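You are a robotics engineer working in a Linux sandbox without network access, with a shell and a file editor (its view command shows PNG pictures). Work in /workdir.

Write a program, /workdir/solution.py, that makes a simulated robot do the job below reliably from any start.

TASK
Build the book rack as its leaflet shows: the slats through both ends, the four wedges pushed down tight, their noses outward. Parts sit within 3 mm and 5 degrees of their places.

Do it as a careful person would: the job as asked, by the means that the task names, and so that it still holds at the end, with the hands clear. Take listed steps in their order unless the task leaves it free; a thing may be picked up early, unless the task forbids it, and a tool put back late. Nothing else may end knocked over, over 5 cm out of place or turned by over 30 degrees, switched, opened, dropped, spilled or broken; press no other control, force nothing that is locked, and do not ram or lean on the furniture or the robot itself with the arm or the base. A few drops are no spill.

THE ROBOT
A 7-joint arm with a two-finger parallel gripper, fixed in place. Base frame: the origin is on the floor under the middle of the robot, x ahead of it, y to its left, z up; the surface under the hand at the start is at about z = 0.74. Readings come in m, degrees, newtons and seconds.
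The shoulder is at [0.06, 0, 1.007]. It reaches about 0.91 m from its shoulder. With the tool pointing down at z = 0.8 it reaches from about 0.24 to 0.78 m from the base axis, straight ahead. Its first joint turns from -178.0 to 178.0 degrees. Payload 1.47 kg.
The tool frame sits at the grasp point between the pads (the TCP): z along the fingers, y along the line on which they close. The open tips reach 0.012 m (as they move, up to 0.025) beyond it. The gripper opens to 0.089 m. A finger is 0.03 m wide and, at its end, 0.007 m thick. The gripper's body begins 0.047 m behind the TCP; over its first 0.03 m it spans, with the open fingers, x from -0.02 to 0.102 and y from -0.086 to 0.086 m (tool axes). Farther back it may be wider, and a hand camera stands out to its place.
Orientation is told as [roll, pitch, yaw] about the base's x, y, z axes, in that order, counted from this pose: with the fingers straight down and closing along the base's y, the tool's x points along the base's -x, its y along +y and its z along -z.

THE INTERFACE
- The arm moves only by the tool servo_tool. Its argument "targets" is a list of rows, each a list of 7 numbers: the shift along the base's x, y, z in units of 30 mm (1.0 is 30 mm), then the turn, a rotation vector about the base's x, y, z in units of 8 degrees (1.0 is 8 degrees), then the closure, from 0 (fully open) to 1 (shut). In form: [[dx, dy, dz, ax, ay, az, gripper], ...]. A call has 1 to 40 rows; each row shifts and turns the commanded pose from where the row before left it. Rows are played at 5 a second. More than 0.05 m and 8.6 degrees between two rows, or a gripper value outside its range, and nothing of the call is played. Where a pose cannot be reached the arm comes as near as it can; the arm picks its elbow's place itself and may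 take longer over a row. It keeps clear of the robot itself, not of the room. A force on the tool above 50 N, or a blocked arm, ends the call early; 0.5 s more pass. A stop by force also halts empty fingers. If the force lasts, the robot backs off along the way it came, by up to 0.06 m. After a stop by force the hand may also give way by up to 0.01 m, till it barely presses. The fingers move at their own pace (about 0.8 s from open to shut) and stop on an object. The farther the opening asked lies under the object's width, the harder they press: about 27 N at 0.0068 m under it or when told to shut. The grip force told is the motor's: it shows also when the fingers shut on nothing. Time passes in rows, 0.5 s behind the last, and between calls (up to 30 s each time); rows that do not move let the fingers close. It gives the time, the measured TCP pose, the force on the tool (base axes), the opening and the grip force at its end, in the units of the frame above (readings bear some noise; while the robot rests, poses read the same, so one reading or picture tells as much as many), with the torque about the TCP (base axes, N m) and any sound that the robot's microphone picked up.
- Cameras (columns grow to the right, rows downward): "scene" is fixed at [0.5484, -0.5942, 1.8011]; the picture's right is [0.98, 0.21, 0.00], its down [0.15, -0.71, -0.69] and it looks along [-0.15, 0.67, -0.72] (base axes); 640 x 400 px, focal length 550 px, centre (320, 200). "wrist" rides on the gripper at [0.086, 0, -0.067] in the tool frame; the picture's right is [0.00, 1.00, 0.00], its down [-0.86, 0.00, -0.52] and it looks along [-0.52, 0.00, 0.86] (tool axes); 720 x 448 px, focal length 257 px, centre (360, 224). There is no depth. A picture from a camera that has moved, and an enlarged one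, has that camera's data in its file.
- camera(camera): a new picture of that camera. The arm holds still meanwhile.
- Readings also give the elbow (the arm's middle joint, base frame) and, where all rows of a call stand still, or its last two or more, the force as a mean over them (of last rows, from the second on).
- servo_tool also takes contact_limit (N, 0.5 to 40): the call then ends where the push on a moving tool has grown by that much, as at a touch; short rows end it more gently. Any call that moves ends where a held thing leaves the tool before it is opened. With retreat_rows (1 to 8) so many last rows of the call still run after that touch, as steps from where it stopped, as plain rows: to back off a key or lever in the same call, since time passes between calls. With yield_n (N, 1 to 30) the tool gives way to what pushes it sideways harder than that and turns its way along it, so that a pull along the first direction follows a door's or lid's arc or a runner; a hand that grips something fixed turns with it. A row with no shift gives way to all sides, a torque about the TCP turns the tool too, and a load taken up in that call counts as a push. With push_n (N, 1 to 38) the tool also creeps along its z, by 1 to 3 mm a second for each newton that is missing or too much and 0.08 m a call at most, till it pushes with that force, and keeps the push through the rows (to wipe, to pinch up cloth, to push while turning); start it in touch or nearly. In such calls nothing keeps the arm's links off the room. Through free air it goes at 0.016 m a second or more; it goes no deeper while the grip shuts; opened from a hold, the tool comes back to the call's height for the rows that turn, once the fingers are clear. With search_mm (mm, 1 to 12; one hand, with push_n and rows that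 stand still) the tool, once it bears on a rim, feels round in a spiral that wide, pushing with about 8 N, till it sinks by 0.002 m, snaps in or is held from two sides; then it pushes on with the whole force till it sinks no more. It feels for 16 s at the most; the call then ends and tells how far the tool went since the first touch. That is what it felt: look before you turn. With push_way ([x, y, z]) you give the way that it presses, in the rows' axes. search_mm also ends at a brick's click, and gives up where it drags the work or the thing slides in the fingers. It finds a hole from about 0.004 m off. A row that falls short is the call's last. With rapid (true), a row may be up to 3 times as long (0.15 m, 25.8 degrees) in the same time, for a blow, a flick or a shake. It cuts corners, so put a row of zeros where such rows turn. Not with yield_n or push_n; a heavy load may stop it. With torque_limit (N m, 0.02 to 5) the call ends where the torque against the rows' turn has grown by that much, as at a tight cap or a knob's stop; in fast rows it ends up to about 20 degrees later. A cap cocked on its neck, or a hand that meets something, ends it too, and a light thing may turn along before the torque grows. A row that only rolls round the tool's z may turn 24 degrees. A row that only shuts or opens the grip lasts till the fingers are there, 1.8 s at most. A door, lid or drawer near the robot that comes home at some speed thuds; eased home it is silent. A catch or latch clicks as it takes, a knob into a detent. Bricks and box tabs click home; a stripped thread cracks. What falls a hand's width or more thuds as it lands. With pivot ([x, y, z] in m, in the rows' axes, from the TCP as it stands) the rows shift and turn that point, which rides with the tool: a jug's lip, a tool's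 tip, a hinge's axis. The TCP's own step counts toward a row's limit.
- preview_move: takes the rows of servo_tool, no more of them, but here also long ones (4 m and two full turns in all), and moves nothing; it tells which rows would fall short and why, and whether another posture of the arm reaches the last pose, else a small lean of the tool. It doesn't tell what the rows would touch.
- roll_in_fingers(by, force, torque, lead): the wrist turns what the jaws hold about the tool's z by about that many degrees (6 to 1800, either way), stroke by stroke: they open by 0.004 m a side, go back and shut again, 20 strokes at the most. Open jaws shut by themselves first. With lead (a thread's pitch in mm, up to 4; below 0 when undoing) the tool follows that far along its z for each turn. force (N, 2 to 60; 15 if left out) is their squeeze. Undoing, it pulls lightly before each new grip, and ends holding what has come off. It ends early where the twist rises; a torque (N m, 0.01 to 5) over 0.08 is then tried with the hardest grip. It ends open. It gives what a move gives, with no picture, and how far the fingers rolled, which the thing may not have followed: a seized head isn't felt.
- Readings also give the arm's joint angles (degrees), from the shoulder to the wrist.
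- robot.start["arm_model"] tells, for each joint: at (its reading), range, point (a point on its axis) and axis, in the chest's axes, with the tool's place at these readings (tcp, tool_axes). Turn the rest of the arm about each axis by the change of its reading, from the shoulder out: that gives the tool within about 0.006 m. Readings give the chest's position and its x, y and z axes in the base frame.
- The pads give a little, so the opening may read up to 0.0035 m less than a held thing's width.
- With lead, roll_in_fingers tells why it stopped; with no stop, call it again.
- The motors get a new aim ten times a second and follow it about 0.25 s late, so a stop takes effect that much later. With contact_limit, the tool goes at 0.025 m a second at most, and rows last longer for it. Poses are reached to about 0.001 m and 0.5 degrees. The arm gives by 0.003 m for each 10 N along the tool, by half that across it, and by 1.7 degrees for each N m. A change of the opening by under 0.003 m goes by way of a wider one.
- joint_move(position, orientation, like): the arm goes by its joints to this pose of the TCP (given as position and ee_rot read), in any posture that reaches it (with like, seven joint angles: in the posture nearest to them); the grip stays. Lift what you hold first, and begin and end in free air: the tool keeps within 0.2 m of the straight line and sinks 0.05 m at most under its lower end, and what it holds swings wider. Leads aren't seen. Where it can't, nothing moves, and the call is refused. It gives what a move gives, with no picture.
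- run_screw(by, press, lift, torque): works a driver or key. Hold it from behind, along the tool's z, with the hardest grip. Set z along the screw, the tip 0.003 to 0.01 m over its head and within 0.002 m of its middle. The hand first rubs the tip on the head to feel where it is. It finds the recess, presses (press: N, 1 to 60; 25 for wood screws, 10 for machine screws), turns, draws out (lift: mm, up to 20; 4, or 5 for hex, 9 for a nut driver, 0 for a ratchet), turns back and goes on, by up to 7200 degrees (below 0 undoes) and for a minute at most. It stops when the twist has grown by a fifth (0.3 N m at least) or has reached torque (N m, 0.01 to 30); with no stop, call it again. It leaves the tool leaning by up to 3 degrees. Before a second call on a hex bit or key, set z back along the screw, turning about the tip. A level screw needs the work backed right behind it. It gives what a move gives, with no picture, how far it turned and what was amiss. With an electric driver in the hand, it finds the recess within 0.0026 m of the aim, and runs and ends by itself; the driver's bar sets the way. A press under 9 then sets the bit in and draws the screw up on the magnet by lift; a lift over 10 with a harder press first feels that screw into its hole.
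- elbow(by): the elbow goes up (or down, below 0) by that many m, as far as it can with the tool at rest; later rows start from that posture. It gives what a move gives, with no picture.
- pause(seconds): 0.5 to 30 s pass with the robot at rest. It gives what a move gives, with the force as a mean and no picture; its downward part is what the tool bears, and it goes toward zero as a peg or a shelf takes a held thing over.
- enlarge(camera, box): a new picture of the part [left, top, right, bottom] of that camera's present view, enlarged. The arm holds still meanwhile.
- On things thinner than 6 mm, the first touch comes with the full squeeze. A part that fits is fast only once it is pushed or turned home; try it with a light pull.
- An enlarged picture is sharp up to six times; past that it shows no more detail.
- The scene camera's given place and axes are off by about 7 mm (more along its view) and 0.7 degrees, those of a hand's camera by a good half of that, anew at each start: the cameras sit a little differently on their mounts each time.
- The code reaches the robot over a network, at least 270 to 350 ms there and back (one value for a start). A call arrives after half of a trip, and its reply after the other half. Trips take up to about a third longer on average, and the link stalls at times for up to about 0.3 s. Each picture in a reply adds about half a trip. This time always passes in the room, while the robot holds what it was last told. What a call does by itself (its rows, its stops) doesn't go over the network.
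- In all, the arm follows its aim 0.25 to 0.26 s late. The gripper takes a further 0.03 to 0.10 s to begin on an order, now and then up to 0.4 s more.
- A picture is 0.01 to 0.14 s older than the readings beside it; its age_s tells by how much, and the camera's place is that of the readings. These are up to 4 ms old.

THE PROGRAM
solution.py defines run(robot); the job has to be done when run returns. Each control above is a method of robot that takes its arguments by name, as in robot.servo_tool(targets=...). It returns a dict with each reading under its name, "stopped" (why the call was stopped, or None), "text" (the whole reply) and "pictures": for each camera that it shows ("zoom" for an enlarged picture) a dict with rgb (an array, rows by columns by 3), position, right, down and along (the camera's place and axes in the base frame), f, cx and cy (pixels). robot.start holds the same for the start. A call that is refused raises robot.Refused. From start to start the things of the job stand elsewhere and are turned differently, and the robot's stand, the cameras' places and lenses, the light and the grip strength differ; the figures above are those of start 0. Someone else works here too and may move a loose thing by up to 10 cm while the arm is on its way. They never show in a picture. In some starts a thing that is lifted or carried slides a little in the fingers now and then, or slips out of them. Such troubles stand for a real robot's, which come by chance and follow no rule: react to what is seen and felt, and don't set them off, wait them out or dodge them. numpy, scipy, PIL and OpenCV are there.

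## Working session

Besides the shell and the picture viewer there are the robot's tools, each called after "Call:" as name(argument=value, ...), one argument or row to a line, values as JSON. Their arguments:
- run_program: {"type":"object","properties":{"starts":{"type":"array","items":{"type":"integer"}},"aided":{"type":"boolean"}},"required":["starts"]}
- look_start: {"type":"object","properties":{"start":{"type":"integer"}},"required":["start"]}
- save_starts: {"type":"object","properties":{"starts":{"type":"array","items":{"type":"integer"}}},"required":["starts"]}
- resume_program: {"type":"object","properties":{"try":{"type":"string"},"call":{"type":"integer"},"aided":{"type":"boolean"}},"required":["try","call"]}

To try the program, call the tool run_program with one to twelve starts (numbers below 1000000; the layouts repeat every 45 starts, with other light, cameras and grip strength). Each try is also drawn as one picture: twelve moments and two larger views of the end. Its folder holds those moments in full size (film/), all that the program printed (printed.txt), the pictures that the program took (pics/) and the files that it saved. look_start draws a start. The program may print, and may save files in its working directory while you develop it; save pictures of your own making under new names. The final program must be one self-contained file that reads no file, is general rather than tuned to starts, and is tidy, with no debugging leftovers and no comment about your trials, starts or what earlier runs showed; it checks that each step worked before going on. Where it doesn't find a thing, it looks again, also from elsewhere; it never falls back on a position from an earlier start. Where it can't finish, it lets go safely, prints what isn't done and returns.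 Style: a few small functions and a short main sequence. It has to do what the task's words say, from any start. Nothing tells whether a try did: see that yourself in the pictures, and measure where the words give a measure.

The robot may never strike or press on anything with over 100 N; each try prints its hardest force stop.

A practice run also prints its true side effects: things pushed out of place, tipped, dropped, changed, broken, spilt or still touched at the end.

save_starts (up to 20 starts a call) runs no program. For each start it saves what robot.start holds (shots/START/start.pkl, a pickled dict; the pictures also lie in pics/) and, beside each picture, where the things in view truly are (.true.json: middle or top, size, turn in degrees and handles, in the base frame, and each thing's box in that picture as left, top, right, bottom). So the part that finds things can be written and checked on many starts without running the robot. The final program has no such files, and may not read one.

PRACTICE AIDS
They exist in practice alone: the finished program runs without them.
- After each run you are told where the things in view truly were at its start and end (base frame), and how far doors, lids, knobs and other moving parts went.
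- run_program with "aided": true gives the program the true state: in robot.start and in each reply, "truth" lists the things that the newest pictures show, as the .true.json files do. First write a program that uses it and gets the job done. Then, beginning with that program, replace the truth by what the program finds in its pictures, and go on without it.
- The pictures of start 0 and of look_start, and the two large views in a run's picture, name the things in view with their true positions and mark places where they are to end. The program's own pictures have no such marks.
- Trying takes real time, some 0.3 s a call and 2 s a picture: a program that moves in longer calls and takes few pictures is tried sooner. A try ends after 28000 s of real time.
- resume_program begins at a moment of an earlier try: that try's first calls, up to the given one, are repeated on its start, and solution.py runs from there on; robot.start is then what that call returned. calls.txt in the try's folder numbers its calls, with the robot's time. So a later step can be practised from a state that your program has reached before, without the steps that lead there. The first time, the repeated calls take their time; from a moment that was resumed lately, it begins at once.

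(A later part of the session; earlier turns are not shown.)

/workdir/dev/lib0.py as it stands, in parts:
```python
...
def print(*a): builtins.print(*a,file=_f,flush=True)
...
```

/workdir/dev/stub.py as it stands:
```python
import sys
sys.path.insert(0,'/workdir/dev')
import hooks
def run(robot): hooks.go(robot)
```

Call:
run_program(
  starts=[20,21,22,23,24,25,26,27,28,29,30,31],
)

```text
start 20: the program ran to its end; ended at 938 s after 442 calls; force stops 0; side effects: none; picture: runs/059_start20/film.png
truly, at the start (base frame, m): rack end middle [0.353, 0.61, 0.802], turned -65.0 degrees; rack end middle [0.312, 0.378, 0.802], turned 144.0 degrees; slat middle [0.145, 0.72, 0.767], turned 47.0 degrees; slat middle [0.206, 0.663, 0.767], turned 47.0 degrees; wedge middle [0.576, 0.148, 0.782], turned -53.0 degrees; wedge middle [0.62, 0.18, 0.782], turned -53.0 degrees; wedge middle [0.665, 0.213, 0.782], turned -53.0 degrees; wedge middle [0.709, 0.246, 0.782], turned -53.0 degrees; wedge board middle [0.616, 0.261, 0.759], turned -53.0 degrees
truly, at the end (base frame, m): rack end middle [0.462, 0.44, 0.802], turned 13.0 degrees; rack end middle [0.289, 0.4, 0.802], turned -167.0 degrees; slat middle [0.368, 0.452, 0.785], turned 13.0 degrees; slat middle [0.383, 0.388, 0.785], turned 13.0 degrees; wedge middle [0.275, 0.363, 0.793], turned -167.0 degrees; wedge middle [0.261, 0.427, 0.793], turned -167.0 degrees; wedge middle [0.476, 0.477, 0.793], turned 13.0 degrees; wedge middle [0.49, 0.413, 0.793], turned 13.0 degrees; wedge board middle [0.615, 0.262, 0.759], turned -54.0 degrees; slat board middle [0.175, 0.691, 0.75], turned -43.0 degrees; book rack leaflet middle [0.619, 0.738, 0.873], turned -48.0 degrees
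finding the parts: an end is not where it was
The rack is built.

start 21: the program ran to its end; ended at 813 s after 420 calls; force stops 0; side effects: none; picture: runs/059_start21/film.png
truly, at the start (base frame, m): rack end middle [0.382, 0.426, 0.802], turned -44.0 degrees; rack end middle [0.591, 0.365, 0.807], turned -125.0 degrees; slat middle [0.237, 0.637, 0.767], turned 25.0 degrees; slat middle [0.272, 0.561, 0.767], turned 25.0 degrees; wedge middle [0.621, 0.097, 0.782], turned -42.0 degrees; wedge middle [0.658, 0.137, 0.782], turned -42.0 degrees; wedge middle [0.695, 0.178, 0.782], turned -42.0 degrees; wedge middle [0.732, 0.219, 0.782], turned -42.0 degrees; slat board middle [0.255, 0.599, 0.75], turned -65.0 degrees
truly, at the end (base frame, m): rack end middle [0.262, 0.416, 0.802], turned -44.0 degrees; rack end middle [0.391, 0.294, 0.802], turned -44.0 degrees; slat middle [0.349, 0.379, 0.785], turned -44.0 degrees; slat middle [0.304, 0.331, 0.785], turned -44.0 degrees; wedge middle [0.224, 0.407, 0.793], turned 136.0 degrees; wedge middle [0.269, 0.455, 0.793], turned 136.0 degrees; wedge middle [0.429, 0.303, 0.793], turned -44.0 degrees; wedge middle [0.384, 0.255, 0.793], turned -44.0 degrees; slat board middle [0.255, 0.599, 0.75], turned -65.0 degrees; wedge board middle [0.638, 0.217, 0.759], turned -42.0 degrees
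The rack is built.

start 22: the program ran to its end; ended at 1026 s after 487 calls; force stops 0; side effects: none; picture: runs/059_start22/film.png
truly, at the start (base frame, m): rack end middle [0.405, 0.397, 0.802], turned -92.0 degrees; rack end middle [0.432, 0.132, 0.811], turned 158.0 degrees; slat middle [0.119, 0.549, 0.767], turned 44.0 degrees; slat middle [0.177, 0.489, 0.767], turned 44.0 degrees; wedge middle [0.531, 0.01, 0.782], turned -37.0 degrees; wedge middle [0.564, 0.054, 0.782], turned -37.0 degrees; wedge middle [0.597, 0.098, 0.782], turned -37.0 degrees; wedge middle [0.629, 0.142, 0.782], turned -37.0 degrees; slat board middle [0.148, 0.519, 0.75], turned -46.0 degrees; duster middle [-0.08, 0.696, 0.758], its own corners [[-0.081, 0.784, 0.741], [0.032, 0.729, 0.753], [-0.126, 0.564, 0.741], [-0.185, 0.742, 0.741]], 34% lying open; orange t-shirt middle [0.081, 0.826, 0.783], its own corners (two of the hem, then the upper outer ends) [[0.154, 0.766, 0.744], [0.062, 0.821, 0.742], [0.228, 0.86, 0.752], [0.08, 0.733, 0.741]], the middle of its top edge [0.026, 0.927, 0.744], 12% lying open
truly, at the end (base frame, m): rack end middle [0.267, 0.346, 0.802], turned -169.0 degrees; rack end middle [0.441, 0.379, 0.802], turned -169.0 degrees; slat middle [0.348, 0.395, 0.785], turned 11.0 degrees; slat middle [0.36, 0.33, 0.785], turned 11.0 degrees; wedge middle [0.252, 0.309, 0.793], turned -169.0 degrees; wedge middle [0.239, 0.374, 0.793], turned -169.0 degrees; wedge middle [0.456, 0.416, 0.793], turned 11.0 degrees; wedge middle [0.469, 0.351, 0.793], turned 11.0 degrees; slat board middle [0.148, 0.519, 0.75], turned -46.0 degrees; book rack leaflet middle [0.573, 0.648, 0.873], turned -32.0 degrees; wedge board middle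 [0.537, 0.129, 0.759], turned -36.0 degrees
the second wedge: it slipped out of the fingers
The rack is built.

start 23: the program ran to its end; ended at 865 s after 444 calls; force stops 0; side effects: none; picture: runs/059_start23/film.png
truly, at the start (base frame, m): rack end middle [0.307, 0.461, 0.802], turned -154.0 degrees; rack end middle [0.446, 0.114, 0.807], turned 101.0 degrees; slat middle [0.109, 0.621, 0.767], turned 44.0 degrees; slat middle [0.16, 0.367, 0.751], turned -67.0 degrees; wedge middle [0.568, 0.001, 0.782], turned -43.0 degrees; wedge middle [0.605, 0.041, 0.782], turned -43.0 degrees; wedge middle [0.642, 0.082, 0.782], turned -43.0 degrees; wedge middle [0.68, 0.122, 0.782], turned -43.0 degrees; slat board middle [0.138, 0.591, 0.75], turned -46.0 degrees; duster middle [-0.08, 0.696, 0.758], its own corners [[-0.081, 0.784, 0.741], [0.032, 0.729, 0.753], [-0.126, 0.564, 0.741], [-0.185, 0.742, 0.741]], 34% lying open
truly, at the end (base frame, m): rack end middle [0.507, 0.346, 0.802], turned -40.0 degrees; rack end middle [0.371, 0.461, 0.802], turned 140.0 degrees; slat middle [0.418, 0.378, 0.785], turned -40.0 degrees; slat middle [0.461, 0.428, 0.785], turned -40.0 degrees; wedge middle [0.544, 0.357, 0.793], turned -40.0 degrees; wedge middle [0.502, 0.307, 0.793], turned -40.0 degrees; wedge middle [0.334, 0.45, 0.793], turned 140.0 degrees; wedge middle [0.376, 0.5, 0.793], turned 140.0 degrees; book rack leaflet middle [0.592, 0.632, 0.873], turned -42.0 degrees; wedge board middle [0.586, 0.121, 0.759], turned -43.0 degrees; slat board middle [0.138, 0.591, 0.75], turned -46.0 degrees
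The rack is built.

start 24: the program ran to its end; ended at 1170 s after 545 calls; force stops 0; side effects: none; picture: runs/059_start24/film.png
truly, at the start (base frame, m): rack end middle [0.457, 0.557, 0.802], turned -104.0 degrees; rack end middle [0.692, 0.29, 0.811], turned 158.0 degrees; slat middle [0.223, 0.673, 0.767], turned 47.0 degrees; slat middle [0.285, 0.616, 0.767], turned 47.0 degrees; wedge middle [0.691, 0.069, 0.782], turned -39.0 degrees; wedge middle [0.725, 0.112, 0.782], turned -39.0 degrees; wedge middle [0.759, 0.155, 0.782], turned -39.0 degrees; wedge middle [0.794, 0.198, 0.782], turned -39.0 degrees; slat board middle [0.254, 0.645, 0.75], turned -43.0 degrees
truly, at the end (base frame, m): rack end middle [0.299, 0.458, 0.802], turned -36.0 degrees; rack end middle [0.442, 0.353, 0.802], turned 144.0 degrees; slat middle [0.39, 0.432, 0.785], turned -36.0 degrees; slat middle [0.351, 0.379, 0.785], turned -36.0 degrees; wedge middle [0.478, 0.366, 0.793], turned -36.0 degrees; wedge middle [0.803, 0.194, 0.782], turned -41.0 degrees; wedge board middle [0.709, 0.188, 0.759], turned -41.0 degrees
the second slat: it slipped out of the fingers
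the fourth wedge: the hand cannot get at a wedge
the fourth wedge: the hand cannot get at a wedge
the fourth wedge: the hand cannot get at a wedge
the fourth wedge: the hand cannot get at a wedge
the fourth wedge: the hand cannot get at a wedge
the fourth wedge: the hand cannot get at a wedge
the fourth wedge: the hand cannot get at a wedge
the fourth wedge: the hand cannot get at a wedge
the fourth wedge: the hand cannot get at a wedge
the fourth wedge: the hand cannot get at a wedge
Not done: the fourth wedge, tightening the wedges

start 25: the program ran to its end; ended at 944 s after 482 calls; force stops 0; side effects: none; picture: runs/059_start25/film.png
truly, at the start (base frame, m): rack end middle [0.465, 0.519, 0.802], turned 113.0 degrees; rack end middle [0.252, 0.446, 0.802], turned -16.0 degrees; slat middle [0.104, 0.755, 0.767], turned 45.0 degrees; slat middle [0.18, 0.622, 0.751], turned 45.0 degrees; wedge middle [0.532, 0.161, 0.782], turned -39.0 degrees; wedge middle [0.567, 0.204, 0.782], turned -39.0 degrees; wedge middle [0.601, 0.247, 0.782], turned -39.0 degrees; wedge middle [0.635, 0.29, 0.782], turned -39.0 degrees; wedge board middle [0.542, 0.281, 0.759], turned -39.0 degrees
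truly, at the end (base frame, m): rack end middle [0.426, 0.415, 0.802], turned 117.0 degrees; rack end middle [0.345, 0.574, 0.802], turned -63.0 degrees; slat middle [0.356, 0.479, 0.785], turned 117.0 degrees; slat middle [0.415, 0.509, 0.785], turned -63.0 degrees; wedge middle [0.465, 0.411, 0.793], turned -63.0 degrees; wedge middle [0.406, 0.381, 0.793], turned -63.0 degrees; wedge middle [0.306, 0.578, 0.793], turned 117.0 degrees; wedge middle [0.364, 0.607, 0.793], turned 117.0 degrees; book rack leaflet middle [0.592, 0.758, 0.873], turned -56.0 degrees; wedge board middle [0.543, 0.284, 0.759], turned -38.0 degrees; slat board middle [0.133, 0.725, 0.75], turned -45.0 degrees
the first slat: the slat does not go into its mortise
The rack is built.

start 26: the program ran to its end; ended at 848 s after 408 calls; force stops 0; side effects: none; picture: runs/059_start26/film.png
truly, at the start (base frame, m): rack end middle [0.447, 0.448, 0.802], turned -150.0 degrees; rack end middle [0.523, 0.304, 0.807], turned 134.0 degrees; slat middle [0.069, 0.661, 0.767], turned 45.0 degrees; slat middle [0.206, 0.315, 0.746], turned 120.0 degrees; wedge middle [0.518, 0.039, 0.782], turned -37.0 degrees; wedge middle [0.551, 0.083, 0.782], turned -37.0 degrees; wedge middle [0.584, 0.127, 0.782], turned -37.0 degrees; wedge middle [0.617, 0.171, 0.782], turned -37.0 degrees; wedge board middle [0.524, 0.16, 0.759], turned -37.0 degrees
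truly, at the end (base frame, m): rack end middle [0.318, 0.338, 0.802], turned -62.0 degrees; rack end middle [0.233, 0.494, 0.802], turned 118.0 degrees; slat middle [0.305, 0.432, 0.785], turned 118.0 degrees; slat middle [0.247, 0.4, 0.785], turned 118.0 degrees; wedge middle [0.194, 0.497, 0.793], turned 118.0 degrees; wedge middle [0.253, 0.529, 0.793], turned 118.0 degrees; wedge middle [0.357, 0.334, 0.793], turned -62.0 degrees; wedge middle [0.299, 0.303, 0.793], turned -62.0 degrees; slat board middle [0.099, 0.631, 0.75], turned -45.0 degrees; book rack leaflet middle [0.559, 0.668, 0.873], turned -43.0 degrees
The rack is built.

start 27: the program ran to its end; ended at 1138 s after 524 calls; force stops 0; side effects: none; picture: runs/059_start27/film.png
truly, at the start (base frame, m): rack end middle [0.226, 0.471, 0.802], turned -129.0 degrees; rack end middle [0.408, 0.349, 0.807], turned -15.0 degrees; slat middle [0.024, 0.68, 0.767], turned 47.0 degrees; slat middle [0.385, 0.574, 0.746], turned -59.0 degrees; wedge middle [0.496, 0.16, 0.782], turned -50.0 degrees; wedge middle [0.538, 0.196, 0.782], turned -50.0 degrees; wedge middle [0.58, 0.231, 0.782], turned -50.0 degrees; wedge middle [0.622, 0.267, 0.782], turned -50.0 degrees; wedge board middle [0.528, 0.276, 0.759], turned -50.0 degrees
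truly, at the end (base frame, m): rack end middle [0.692, 0.115, 0.802], turned -128.0 degrees; rack end middle [0.58, -0.024, 0.802], turned 51.0 degrees; slat middle [0.61, 0.065, 0.785], turned 51.0 degrees; slat middle [0.662, 0.024, 0.785], turned -129.0 degrees; wedge middle [0.593, -0.062, 0.793], turned -129.0 degrees; wedge middle [0.541, -0.02, 0.793], turned -129.0 degrees; wedge middle [0.609, 0.178, 0.787], turned -34.0 degrees; wedge middle [0.64, 0.223, 0.785], turned -34.0 degrees
the first wedge: it slipped out of the fingers
the third wedge: it slipped out of the fingers
the third wedge: an end is not to be seen
the third wedge: an end is not to be seen
the third wedge: an end is not to be seen
the third wedge: an end is not to be seen
the third wedge: an end is not to be seen
the third wedge: an end is not to be seen
the third wedge: an end is not to be seen
the third wedge: an end is not to be seen
the third wedge: an end is not to be seen
Not done: the third wedge, the fourth wedge, tightening the wedges

start 28: the program ran to its end; ended at 873 s after 423 calls; force stops 0; side effects: none; picture: runs/059_start28/film.png
truly, at the start (base frame, m): rack end middle [0.24, 0.298, 0.802], turned -156.0 degrees; rack end middle [0.426, 0.214, 0.811], turned -36.0 degrees; slat middle [0.199, 0.555, 0.746], turned 47.0 degrees; slat middle [0.098, 0.571, 0.767], turned 44.0 degrees; wedge middle [0.52, 0.051, 0.782], turned -22.0 degrees; wedge middle [0.54, 0.102, 0.782], turned -22.0 degrees; wedge middle [0.561, 0.153, 0.782], turned -22.0 degrees; wedge middle [0.581, 0.204, 0.782], turned -22.0 degrees; wedge board middle [0.494, 0.169, 0.759], turned -22.0 degrees
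truly, at the end (base frame, m): rack end middle [0.171, 0.369, 0.802], turned -147.0 degrees; rack end middle [0.32, 0.466, 0.802], turned 33.0 degrees; slat middle [0.264, 0.39, 0.785], turned 33.0 degrees; slat middle [0.228, 0.445, 0.785], turned 33.0 degrees; wedge middle [0.171, 0.33, 0.793], turned -147.0 degrees; wedge middle [0.136, 0.384, 0.793], turned -147.0 degrees; wedge middle [0.32, 0.505, 0.793], turned 33.0 degrees; wedge middle [0.356, 0.45, 0.793], turned 33.0 degrees; slat board middle [0.069, 0.601, 0.75], turned -46.0 degrees; book rack leaflet middle [0.501, 0.714, 0.873], turned -63.0 degrees
The rack is built.

start 29: the program ran to its end; ended at 1032 s after 514 calls; force stops 0; side effects: none; picture: runs/059_start29/film.png
truly, at the start (base frame, m): rack end middle [0.423, 0.285, 0.802], turned 151.0 degrees; rack end middle [0.644, 0.242, 0.811], turned -72.0 degrees; slat middle [0.269, 0.58, 0.767], turned 63.0 degrees; slat middle [0.344, 0.542, 0.767], turned 63.0 degrees; wedge middle [0.633, 0.052, 0.782], turned -45.0 degrees; wedge middle [0.672, 0.091, 0.782], turned -45.0 degrees; wedge middle [0.711, 0.13, 0.782], turned -45.0 degrees; wedge middle [0.749, 0.169, 0.782], turned -45.0 degrees
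truly, at the end (base frame, m): rack end middle [0.429, 0.241, 0.802], turned 77.0 degrees; rack end middle [0.47, 0.414, 0.802], turned -103.0 degrees; slat middle [0.417, 0.335, 0.785], turned 77.0 degrees; slat middle [0.481, 0.319, 0.785], turned 77.0 degrees; wedge middle [0.455, 0.212, 0.793], turned -103.0 degrees; wedge middle [0.392, 0.227, 0.793], turned -103.0 degrees; wedge middle [0.443, 0.442, 0.793], turned 77.0 degrees; wedge middle [0.507, 0.427, 0.793], turned 77.0 degrees; wedge board middle [0.656, 0.171, 0.759], turned -45.0 degrees; slat board middle [0.306, 0.561, 0.75], turned -27.0 degrees; book rack leaflet middle [0.711, 0.586, 0.873], turned -48.0 degrees
the first wedge: it slipped out of the fingers
The rack is built.

start 30: the program ran to its end; ended at 833 s after 428 calls; force stops 0; side effects: none; picture: runs/059_start30/film.png
truly, at the start (base frame, m): rack end middle [0.37, 0.329, 0.802], turned 121.0 degrees; rack end middle [0.524, 0.204, 0.807], turned 104.0 degrees; slat middle [0.272, 0.452, 0.75], turned 61.0 degrees; slat middle [0.234, 0.557, 0.767], turned 41.0 degrees; wedge middle [0.6, 0.009, 0.782], turned -49.0 degrees; wedge middle [0.642, 0.045, 0.782], turned -49.0 degrees; wedge middle [0.683, 0.081, 0.782], turned -49.0 degrees; wedge middle [0.724, 0.118, 0.782], turned -49.0 degrees; wedge board middle [0.631, 0.125, 0.759], turned -49.0 degrees
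truly, at the end (base frame, m): rack end middle [0.331, 0.268, 0.802], turned 67.0 degrees; rack end middle [0.402, 0.431, 0.802], turned 67.0 degrees; slat middle [0.397, 0.336, 0.785], turned 67.0 degrees; slat middle [0.336, 0.362, 0.785], turned 67.0 degrees; wedge middle [0.353, 0.235, 0.793], turned -113.0 degrees; wedge middle [0.292, 0.261, 0.793], turned -113.0 degrees; wedge middle [0.379, 0.464, 0.793], turned 67.0 degrees; wedge middle [0.44, 0.438, 0.793], turned 67.0 degrees; slat board middle [0.206, 0.589, 0.75], turned -49.0 degrees; book rack leaflet middle [0.589, 0.685, 0.873], turned -57.0 degrees; wedge board middle [0.63, 0.126, 0.759], turned -49.0 degrees
The rack is built.

start 31: the program ran to its end; ended at 1259 s after 611 calls; force stops 0; side effects: none; picture: runs/059_start31/film.png
truly, at the start (base frame, m): rack end middle [0.246, 0.265, 0.802], turned -145.0 degrees; rack end middle [0.33, 0.423, 0.802], turned -78.0 degrees; slat middle [0.096, 0.556, 0.767], turned 61.0 degrees; slat middle [0.169, 0.516, 0.767], turned 61.0 degrees; wedge middle [0.552, 0.013, 0.782], turned -41.0 degrees; wedge middle [0.588, 0.055, 0.782], turned -41.0 degrees; wedge middle [0.624, 0.096, 0.782], turned -41.0 degrees; wedge middle [0.66, 0.138, 0.782], turned -41.0 degrees; slat board middle [0.133, 0.536, 0.75], turned -29.0 degrees
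truly, at the end (base frame, m): rack end middle [0.376, 0.462, 0.802], turned -51.0 degrees; rack end middle [0.488, 0.324, 0.802], turned -51.0 degrees; slat middle [0.407, 0.372, 0.785], turned 129.0 degrees; slat middle [0.458, 0.414, 0.785], turned 129.0 degrees; wedge middle [0.527, 0.328, 0.793], turned -51.0 degrees; wedge middle [0.476, 0.286, 0.793], turned -51.0 degrees; wedge middle [0.338, 0.458, 0.793], turned 129.0 degrees; wedge middle [0.389, 0.5, 0.793], turned 129.0 degrees; book rack leaflet middle [0.554, 0.59, 0.873], turned -57.0 degrees; wedge board middle [0.565, 0.132, 0.759], turned -41.0 degrees; slat board middle [0.133, 0.536, 0.75], turned -29.0 degrees
the fourth wedge: it slipped out of the fingers
The rack is built.
```

View /workdir/runs/059_start24/film.png

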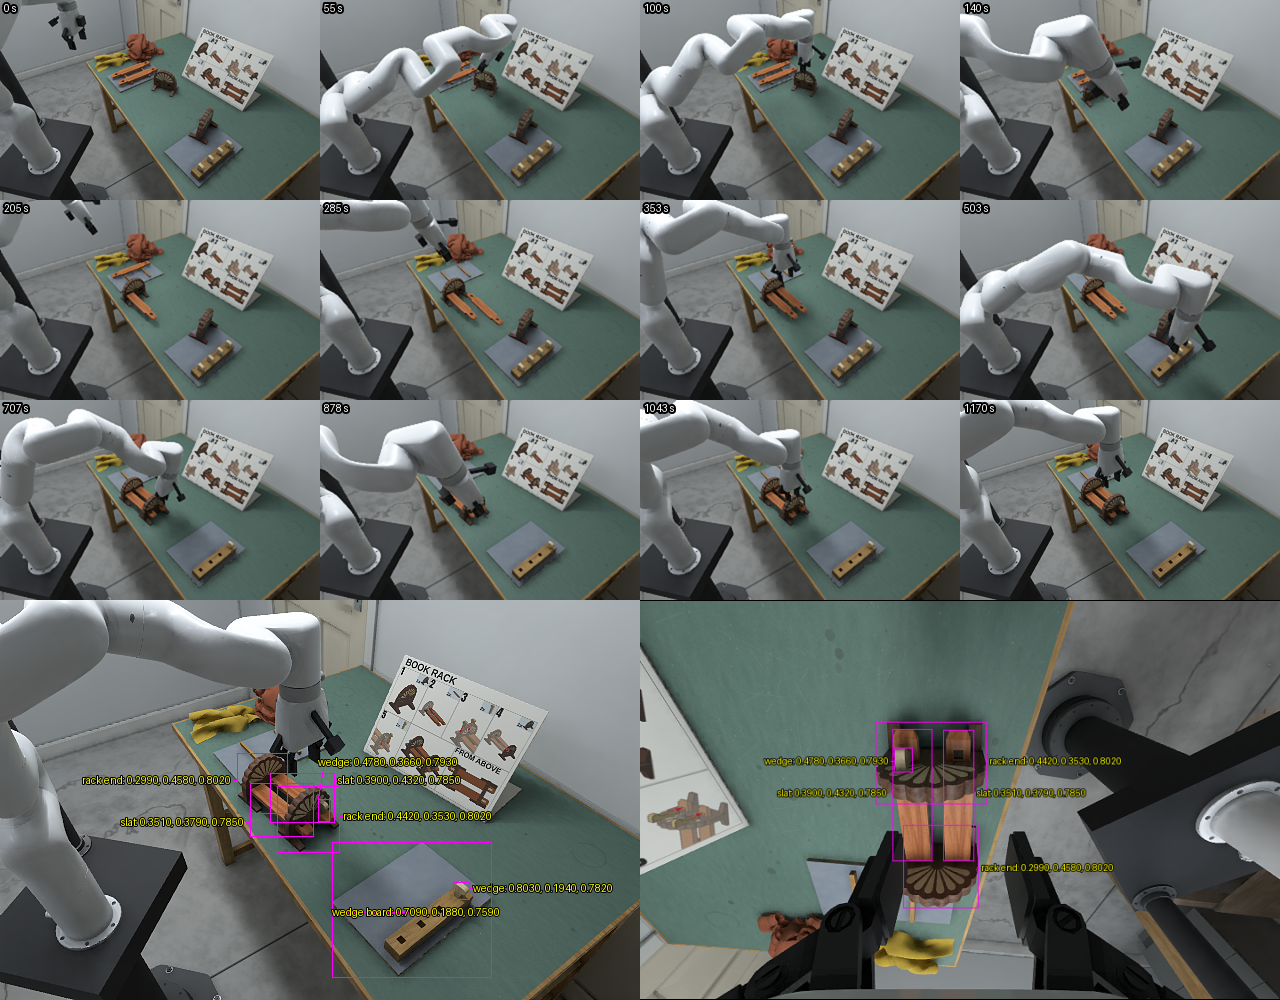

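View /workdir/runs/059_start27/film.png

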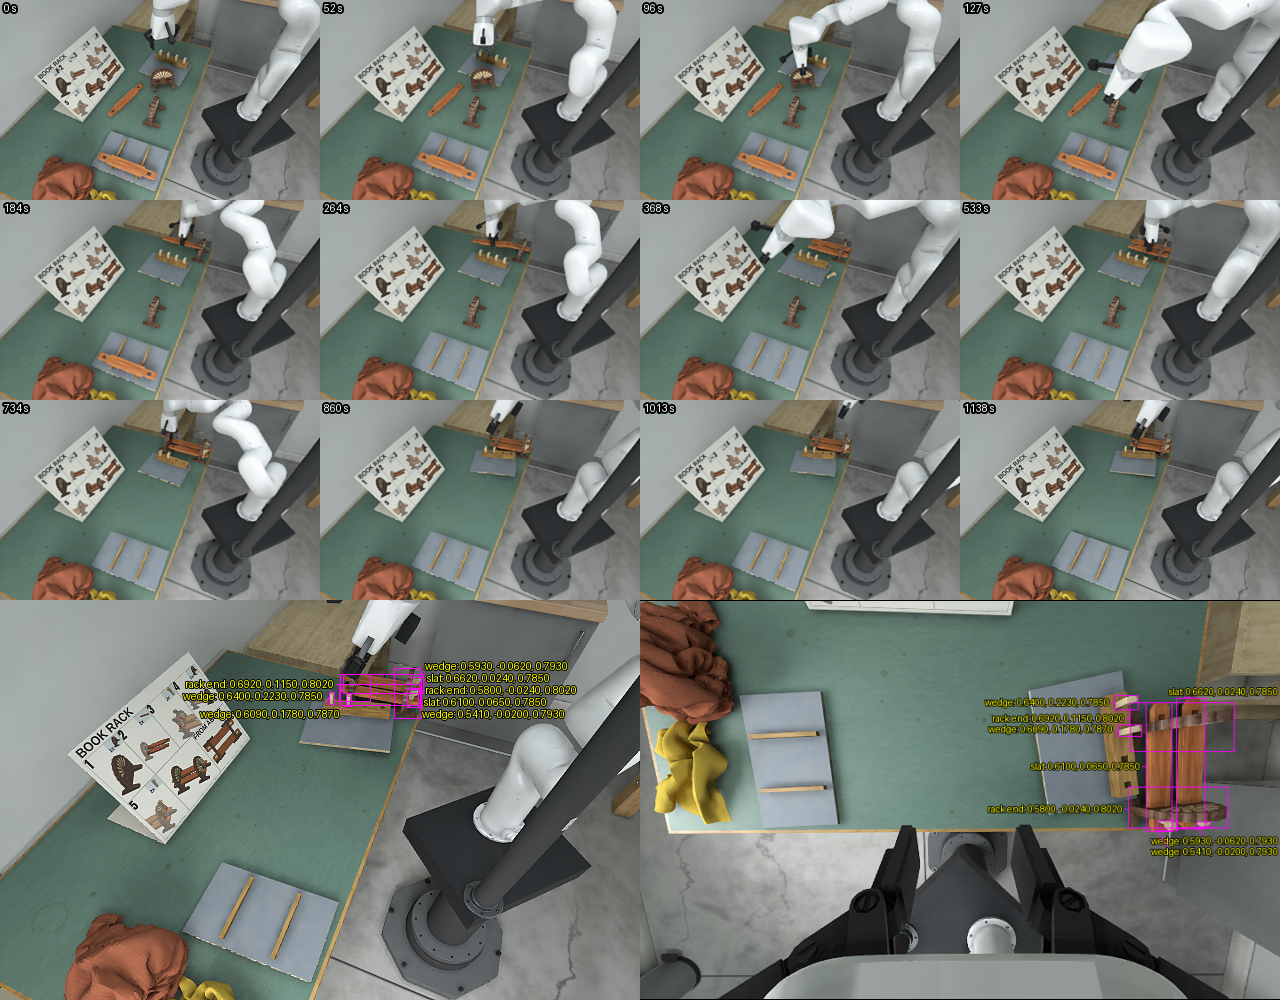

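```bash
cd /workdir/runs; ls 059_start27 059_start27/pics | head -20; ls 059_start27/pics | wc -l; sed -n '1,6p' 059_start27/calls.txt | cut -c1-200; wc -l 059_start27/calls.txt
```

```text
059_start27:
calls.txt
film
film.png
pics
printed.txt
solution.py

059_start27/pics:
000_scene.json
000_scene.png
000_wrist.json
000_wrist.png
006_wrist.json
006_wrist.png
008_wrist.json
008_wrist.png
011_wrist.json
011_wrist.png
014_wrist.json
314
1 1.5 s servo_tool
2 2.7 s servo_tool
3 7.4 s joint_move
4 8.9 s servo_tool
5 9.2 s camera
6 12.2 s servo_tool
524 059_start27/calls.txt
```

```bash
cd /workdir; cp dev/stub.py solution.py
```

```text
(no output)
```

Call:
run_program(
  starts=[24,27,25],
)

```text
start 24: the program ran to its end; ended at 1326 s after 630 calls; force stops 0; side effects: none; picture: runs/060_start24/film.png
truly, at the start (base frame, m): rack end middle [0.457, 0.557, 0.802], turned -104.0 degrees; rack end middle [0.692, 0.29, 0.811], turned 158.0 degrees; slat middle [0.223, 0.673, 0.767], turned 47.0 degrees; slat middle [0.285, 0.616, 0.767], turned 47.0 degrees; wedge middle [0.691, 0.069, 0.782], turned -39.0 degrees; wedge middle [0.725, 0.112, 0.782], turned -39.0 degrees; wedge middle [0.759, 0.155, 0.782], turned -39.0 degrees; wedge middle [0.794, 0.198, 0.782], turned -39.0 degrees; slat board middle [0.254, 0.645, 0.75], turned -43.0 degrees
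truly, at the end (base frame, m): rack end middle [0.303, 0.46, 0.802], turned -36.0 degrees; rack end middle [0.447, 0.355, 0.802], turned 144.0 degrees; slat middle [0.395, 0.434, 0.785], turned -36.0 degrees; slat middle [0.356, 0.381, 0.785], turned -36.0 degrees; wedge middle [0.484, 0.369, 0.793], turned -36.0 degrees; wedge middle [0.796, 0.197, 0.782], turned -38.0 degrees; wedge board middle [0.702, 0.188, 0.759], turned -38.0 degrees
the first slat: it slipped out of the fingers
the second slat: the slat is not home
the third wedge: it slipped out of the fingers
the fourth wedge: the hand cannot get at a wedge
the fourth wedge: the hand cannot get at a wedge
the fourth wedge: the hand cannot get at a wedge
the fourth wedge: the hand cannot get at a wedge
the fourth wedge: the hand cannot get at a wedge
the fourth wedge: the hand cannot get at a wedge
the fourth wedge: the hand cannot get at a wedge
the fourth wedge: the hand cannot get at a wedge
the fourth wedge: the hand cannot get at a wedge
the fourth wedge: the hand cannot get at a wedge
Not done: the fourth wedge, tightening the wedges

start 27: the program ran to its end; ended at 1056 s after 513 calls; force stops 0; side effects: none; picture: runs/060_start27/film.png
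truly, at the start (base frame, m): rack end middle [0.226, 0.471, 0.802], turned -129.0 degrees; rack end middle [0.408, 0.349, 0.807], turned -15.0 degrees; slat middle [0.024, 0.68, 0.767], turned 47.0 degrees; slat middle [0.385, 0.574, 0.746], turned -59.0 degrees; wedge middle [0.496, 0.16, 0.782], turned -50.0 degrees; wedge middle [0.538, 0.196, 0.782], turned -50.0 degrees; wedge middle [0.58, 0.231, 0.782], turned -50.0 degrees; wedge middle [0.622, 0.267, 0.782], turned -50.0 degrees; wedge board middle [0.528, 0.276, 0.759], turned -50.0 degrees
truly, at the end (base frame, m): rack end middle [0.356, 0.351, 0.802], turned 140.0 degrees; rack end middle [0.219, 0.465, 0.802], turned 140.0 degrees; slat middle [0.266, 0.383, 0.785], turned -40.0 degrees; slat middle [0.308, 0.433, 0.785], turned -40.0 degrees; wedge middle [0.393, 0.362, 0.793], turned -40.0 degrees; wedge middle [0.351, 0.312, 0.793], turned -40.0 degrees; wedge middle [0.182, 0.453, 0.793], turned 140.0 degrees; wedge middle [0.223, 0.503, 0.793], turned 140.0 degrees; slat board middle [0.055, 0.652, 0.75], turned -43.0 degrees; book rack leaflet middle [0.544, 0.732, 0.873], turned -47.0 degrees
the first end: an end is not in the fingers as it was
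the first end: an end is not to be seen
the first end: an end is not to be seen
the first end: an end is not to be seen
the second end: an end is not where it was
The rack is built.

start 25: the program ran to its end; ended at 1075 s after 529 calls; force stops 0; side effects: none; picture: runs/060_start25/film.png
truly, at the start (base frame, m): rack end middle [0.465, 0.519, 0.802], turned 113.0 degrees; rack end middle [0.252, 0.446, 0.802], turned -16.0 degrees; slat middle [0.104, 0.755, 0.767], turned 45.0 degrees; slat middle [0.18, 0.622, 0.751], turned 45.0 degrees; wedge middle [0.532, 0.161, 0.782], turned -39.0 degrees; wedge middle [0.567, 0.204, 0.782], turned -39.0 degrees; wedge middle [0.601, 0.247, 0.782], turned -39.0 degrees; wedge middle [0.635, 0.29, 0.782], turned -39.0 degrees; wedge board middle [0.542, 0.281, 0.759], turned -39.0 degrees
truly, at the end (base frame, m): rack end middle [0.302, 0.363, 0.802], turned 138.0 degrees; rack end middle [0.171, 0.483, 0.802], turned -42.0 degrees; slat middle [0.259, 0.448, 0.785], turned -42.0 degrees; slat middle [0.214, 0.399, 0.785], turned 138.0 degrees; wedge middle [0.133, 0.473, 0.793], turned 138.0 degrees; wedge middle [0.177, 0.522, 0.793], turned 138.0 degrees; wedge middle [0.34, 0.373, 0.793], turned -42.0 degrees; wedge middle [0.296, 0.324, 0.793], turned -42.0 degrees; slat board middle [0.133, 0.725, 0.75], turned -45.0 degrees; wedge board middle [0.54, 0.283, 0.759], turned -39.0 degrees
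the first slat: it slipped out of the fingers
the third wedge: it slipped out of the fingers
The rack is built.
```

```bash
cd /workdir/runs; grep -n "PRINT" 060_start27/log.txt; sed -n 28,85p 060_start27/log.txt | cut -c1-220
```

```text
54:PRINT the first end: an end is not in the fingers as it was
58:PRINT the first end: an end is not to be seen
61:PRINT the first end: an end is not to be seen
64:PRINT the first end: an end is not to be seen
226:PRINT the second end: an end is not where it was
354:PRINT The rack is built.
   survey end 0.65 end 0.57 holder 0.54 slat 0.70 slat 0.65 board 0.61 | t82
   ends [406.4 343.4 746.3 4.7 -0.2 165.3] [225.9 470.1 740.4 0. 0. 51.4] slats [385.6 574.2 746.1 -0.5 0.2 121.1] [ 23.3 679.8 767.2 0. -0.2 47.1] wedges 4
> stand_first_end c36
 > free [385.6 574.2 746.1 -0.5 0.2 121.1] c36
 > free [ 23.3 679.8 767.2 0. -0.2 47.1] c36
 > pick an end [406.4 343.4 746.3 4.7 -0.2 165.3] c36
   route z 1090..1090..918 goal [ 408.4 349.9 904. -104.7 -4.7 -0.2] turn 30 bend 0
   fit 16 an end 0.64 off [ 0.3 -0.4 -0.7 0.2 0.2 0.1] pose [406.2 343.8 745.6 4.9 -0. 165.4]
   held: width 0.0179 grip 21.9 [ 0. -0. 83. 180. 0. -90.]
 > put [548. 12. 740. 0. 0. 45.] c43
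  > carry [548. 12. 740. 0. 0. 45.] c43
   route z 852..923..847 goal [548. 12. 823. -45. 0. -0.] turn 60 bend 184
   c45 t110 servo 29 {} at [553.6 16.4 858.6] [2.2, -0.9, -44.0] F [-2.4, 6.9, 17.9] [-2.99, 7.79, 17.23] w 0.0194  
   fit 17 an end 0.07 off [-0.1 -0.4 0.2 -0.2 -0.1 0.1] pose [556.5 17.3 775.4 -1. -2.2 46.1]
   fit 18 an end 0.07 off [-0. 1.8 -1.3 2.5 -0.1 0.1] pose [555. 18.8 774. 1.7 -2.2 46.1]
   fit 19 an end 0.16 off [ 0. 23.5 1.1 9.5 -0.1 -0. ] pose [539.3 34. 776.1 8.7 -2.2 46. ]
   fit 20 an end 0.09 off [ 0. 0.2 -2.9 0.3 -0.2 0.2] pose [550.8 23. 772.7 5.5 -2.3 46.2]
   fit 21 an end 0.07 off [-0. -2. 4. -1.3 0.1 -0. ] pose [562.3 11.5 780. -8.1 -2.1 46. ]
   fit 22 an end 0.12 off [ 0.1 14.9 3.3 2.8 -0. -0. ] pose [545.4 27.8 778.4 2. -2.2 46. ]
   fit 23 an end 0.16 off [-0.1 14.8 -3.8 6.5 -0. -0. ] pose [545.7 27.8 763.2 5.7 -2.2 46. ]
   fit 24 an end 0.16 off [-0.2 12.3 -0.8 4.6 0.1 -0. ] pose [547.3 25.9 758.3 3.8 -2. 46. ]
   fit 25 an end 0.15 off [-0. 10.7 -4. 2. 0. 0.1] pose [548.7 25. 747.1 1.2 -2.1 46.1]
   fit 26 an end 0.15 off [-4. 11.4 -2.9 7.1 3. 5.9] pose [545.4 22.5 772.1 6.2 0.6 52. ]
   fit 27 an end 0.17 off [-6.8 14.6 1.1 7.2 4.8 4.2] pose [541. 22.7 767.9 6.4 2.5 50.4]
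   fit 28 an end 0.16 off [-8.1 8.4 -1.6 3.4 5.4 4.5] pose [544.6 17.5 757.2 2.6 3.2 50.6]
   fit 29 an end 0.15 off [-9.6 3.9 6.8 2. 5.9 3.6] pose [546.5 13.2 757.7 1.2 3.8 49.6]
PRINT the first end: an end is not in the fingers as it was
> let_go an end is not in the fingers as it was c47
   c48 t113 servo 3 {'cont': 3} at [554.1 14.8 856.6] [2.0, -1.1, -44.1] F [-0.4, -0.4, -2.4]  w 0.018 stopped in row 2: TOUCH 
> look_around 1 c50
PRINT the first end: an end is not to be seen
> let_go an end is not to be seen c63
> look_around 2 c65
PRINT the first end: an end is not to be seen
> let_go an end is not to be seen c78
> look_around 3 c80
PRINT the first end: an end is not to be seen
> let_go an end is not to be seen c93
> look_around 4 c95
   survey end 0.03 end 0.57 end 0.03 end 0.20 end 0.18 end 0.32 end 0.17 end 0.16 end 0.16 end 0.03 end 0.56 end 0.03 end 0.22 end 0.30 end 0.19 end 0.21 end 0.17 end 0.17 end 0.03 end 0.56 end 0.03 end 0.32 end 0.26 end
   ends [537.4 34. 751.6 0. 0. 46.6] [ 225.9 470. 740.6 0.  0. -128.6] slats [385.6 574. 746.5 -0.3 0.2 121.1] [ 23.3 680.1 766.6 -0.1 -0.2 47. ] wedges 4
> stand_first_end c108
 > free [385.6 574. 746.5 -0.3 0.2 121.1] c108
 > free [ 23.3 680.1 766.6 -0.1 -0.2 47. ] c108
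 > pick an end [ 225.9 470. 740.6 0.  0. -128.6] c108
   route z 1090..1090..917 goal [225.9 470. 898.6 -38.6 -0. 0. ] turn 96 bend 0
   fit 30 an end 0.65 off [-0.3 -0.6 -0.1 0.2 0. -0. ] pose [ 225.7 470.7 740.6 0.2 0. -128.7]
   held: width 0.0182 grip 21.9 [ 0. -0. 83. 180. 0. -90.]
 > put [352. 360. 740. 0. 0. 141.] c119
  > carry [352. 360. 740. 0. 0. 141.] c119
   route z 847..847..847 goal [ 352. 360. 823. -129. -0. 0.] turn -90 bend 0
   fit 31 an end 0.60 off [-0.2 0. 0.4 0. -0.1 0.1] pose [351.2 360.2 763.5 0.1 -0.1 141.1]
   c124 t277 servo 4 {'cont': 3} at [351.5 360.4 824. ] [0.0, -0.1, -129.0] F [-0.2, 0.9, -1.5]  w 0.0182 stopped in row 4: TOUCH 
   fit 32 an end 0.64 off [ 0.2 -0. -1. 0.1 0.1 -0.1] pose [351.4 360.3 740.4 0.2 -0. 141. ]
> look_around 0 c128
   survey end 0.67 end 0.35 end 0.25 end 0.22 end 0.17 end 0.34 end 0.16 end 0.21 holder 0.49 slat 0.70 slat 0.64 board 0.59 | t307
   ends [351.4 360.3 741.1 0. 0. 140.9] [537. 34. 752.5 0. 0. 46.6] slats [385.7 573.8 746.7 -0.4 0.2 121.1] [ 23.6 679.7 767.4 0.3 -0.1 47.1] wedges 4
> fit_slat -1 c141
```

View /workdir/runs/060_start27/film.png

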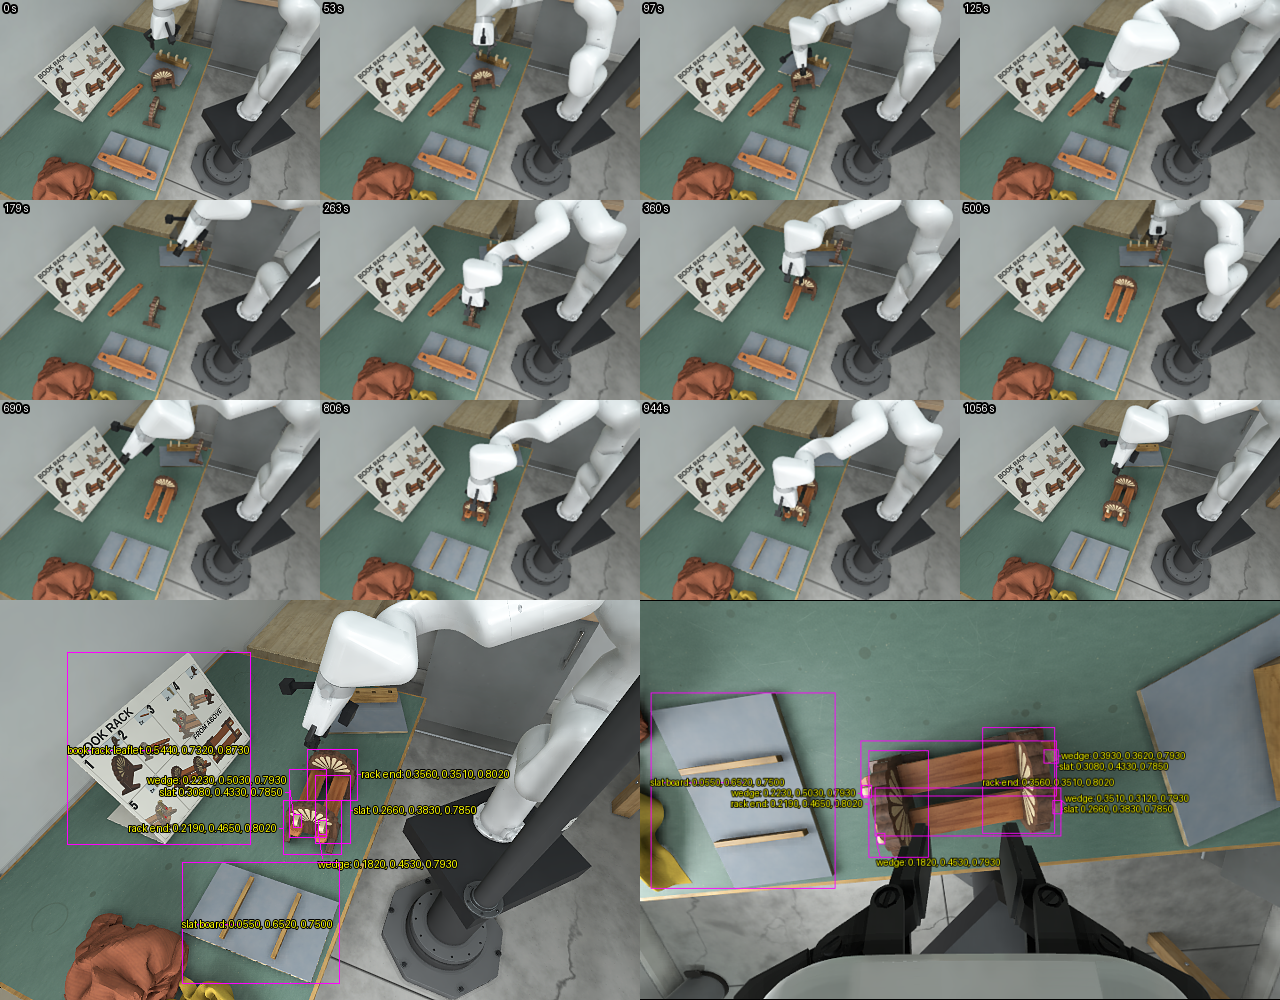

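```bash
cd /workdir/runs; grep -n "pick a wedge\|pick an end" 060_start27/log.txt | cut -c1-120; sed -n 215,235p 060_start27/log.txt | cut -c1-200; ls 060_start27/film; rm -f /tmp/m.png; python3 - <<'EOF'
import cv2,glob,numpy as np
a=sorted(glob.glob('/workdir/runs/060_start27/film/*'))
print(a)
ims=[cv2.imread(f)[0:220,250:560] for f in a[2:6]]
ims=[cv2.resize(i,None,fx=2.2,fy=2.2) for i in ims]
cv2.imwrite('/tmp/m.png',np.vstack([np.hstack(ims[:2]),np.hstack(ims[2:])]))
EOF
```

```text
33: > pick an end [406.4 343.4 746.3 4.7 -0.2 165.3] c36
72: > pick an end [ 225.9 470. 740.6 0.  0. -128.6] c108
151: > pick a wedge [613.6 20.8 815.6 -0. -0.7 -21.3] c236
190: > pick a wedge [633.3 72.1 815.4 0. -0.7 -21.4] c280
223: > pick an end [534.1 34.6 752.6 0. 0. 45.8] c322
232: > pick an end [533.5 35.4 760. -7.1 1.2 43.7] c341
262: > pick a wedge [651.9 123.3 815.5 0. -0.7 -21.5] c392
297: > pick a wedge [671.9 174.4 815.1 0. -0.7 -21.5] c436
 > press [337.6 322.7 832.8 -0.1 -0.3 -39.3] [339.1 324.3 825.8 -0. 0.1 -39.2] c303
   c306 t625 servo 14 {'push': 1} at [356.3 308.3 853.6] [0.0, -0.5, 140.7] F [0.2, -0.6, 0.3] [0.04, 0.1, 0.03] w 0.0  
   c307 t629 servo 14 {'push': 1} at [356.5 308.5 851.9] [0.0, -0.5, 140.7] F [-0.4, -0.2, 0.7] [0.12, 0.14, 0.81] w 0.0  
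   c308 t633 servo 14 {'push': 1.3} at [356.5 308.4 850.8] [0.0, -0.5, 140.7] F [-0.7, 0.3, 1.2] [0.25, 0.23, 1.04] w 0.0  
> look_around 0 c309
   survey end 0.58 end 0.36 end 0.20 end 0.18 end 0.35 end 0.17 end 0.16 end 0.14 holder 0.55 board 0.59 | t657
   ends [352.2 353.8 741.1 0. 0. 140. ] [534.1 34.6 752.6 0. 0. 45.8] slats wedges 2
> fit_second_end c322
 > pick an end [534.1 34.6 752.6 0. 0. 45.8] c322
   route z 1090..1090..919 goal [ 534.1 34.6 910.6 -224.2 -0.  0. ] turn -89 bend 0
   fit 87 an end 0.27 off [ 1.9 1.1 -0.2 -0.9 0.7 -1.3] pose [534.6 36.7 752.4 -0.9 0.7 44.6]
PRINT the second end: an end is not where it was
> let_go an end is not where it was c326
> look_around 1 c328
   survey end 0.55 end 0.40 end 0.19 end 0.21 end 0.22 end 0.31 end 0.17 end 0.14 holder 0.55 board 0.60 | t701
   ends [352.1 353.8 740.9 0. 0. 140. ] [533.5 35.4 760. -7.1 1.2 43.7] slats wedges 2
> fit_second_end c341
 > pick an end [533.5 35.4 760. -7.1 1.2 43.7] c341
   route z 1090..1090..929 goal [ 527.6 43.9 917.3 -226.1 7.1 1.2] turn -91 bend 0
   fit 88 an end 0.39 off [ 2.1 1.9 -0.9 -3.2 -1.1 1.5] pose [533.8 38.1 758.8 -10.3 0.3 45.4]
   c347 t723 servo 8 {'cont': 6} at [523.4 48.7 842.3] [0.6, 10.1, 135.4] F [-0.3, -0.2, 0.3]  w 0.05 stopped in row 8: TOUCH 
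00_0s.png
01_53s.png
02_97s.png
03_125s.png
04_179s.png
05_263s.png
06_360s.png
07_500s.png
08_690s.png
09_806s.png
10_944s.png
11_1056s.png
['/workdir/runs/060_start27/film/00_0s.png', '/workdir/runs/060_start27/film/01_53s.png', '/workdir/runs/060_start27/film/02_97s.png', '/workdir/runs/060_start27/film/03_125s.png', '/workdir/runs/060_start27/film/04_179s.png', '/workdir/runs/060_start27/film/05_263s.png', '/workdir/runs/060_start27/film/06_360s.png', '/workdir/runs/060_start27/film/07_500s.png', '/workdir/runs/060_start27/film/08_690s.png', '/workdir/runs/060_start27/film/09_806s.png', '/workdir/runs/060_start27/film/10_944s.png', '/workdir/runs/060_start27/film/11_1056s.png']
```

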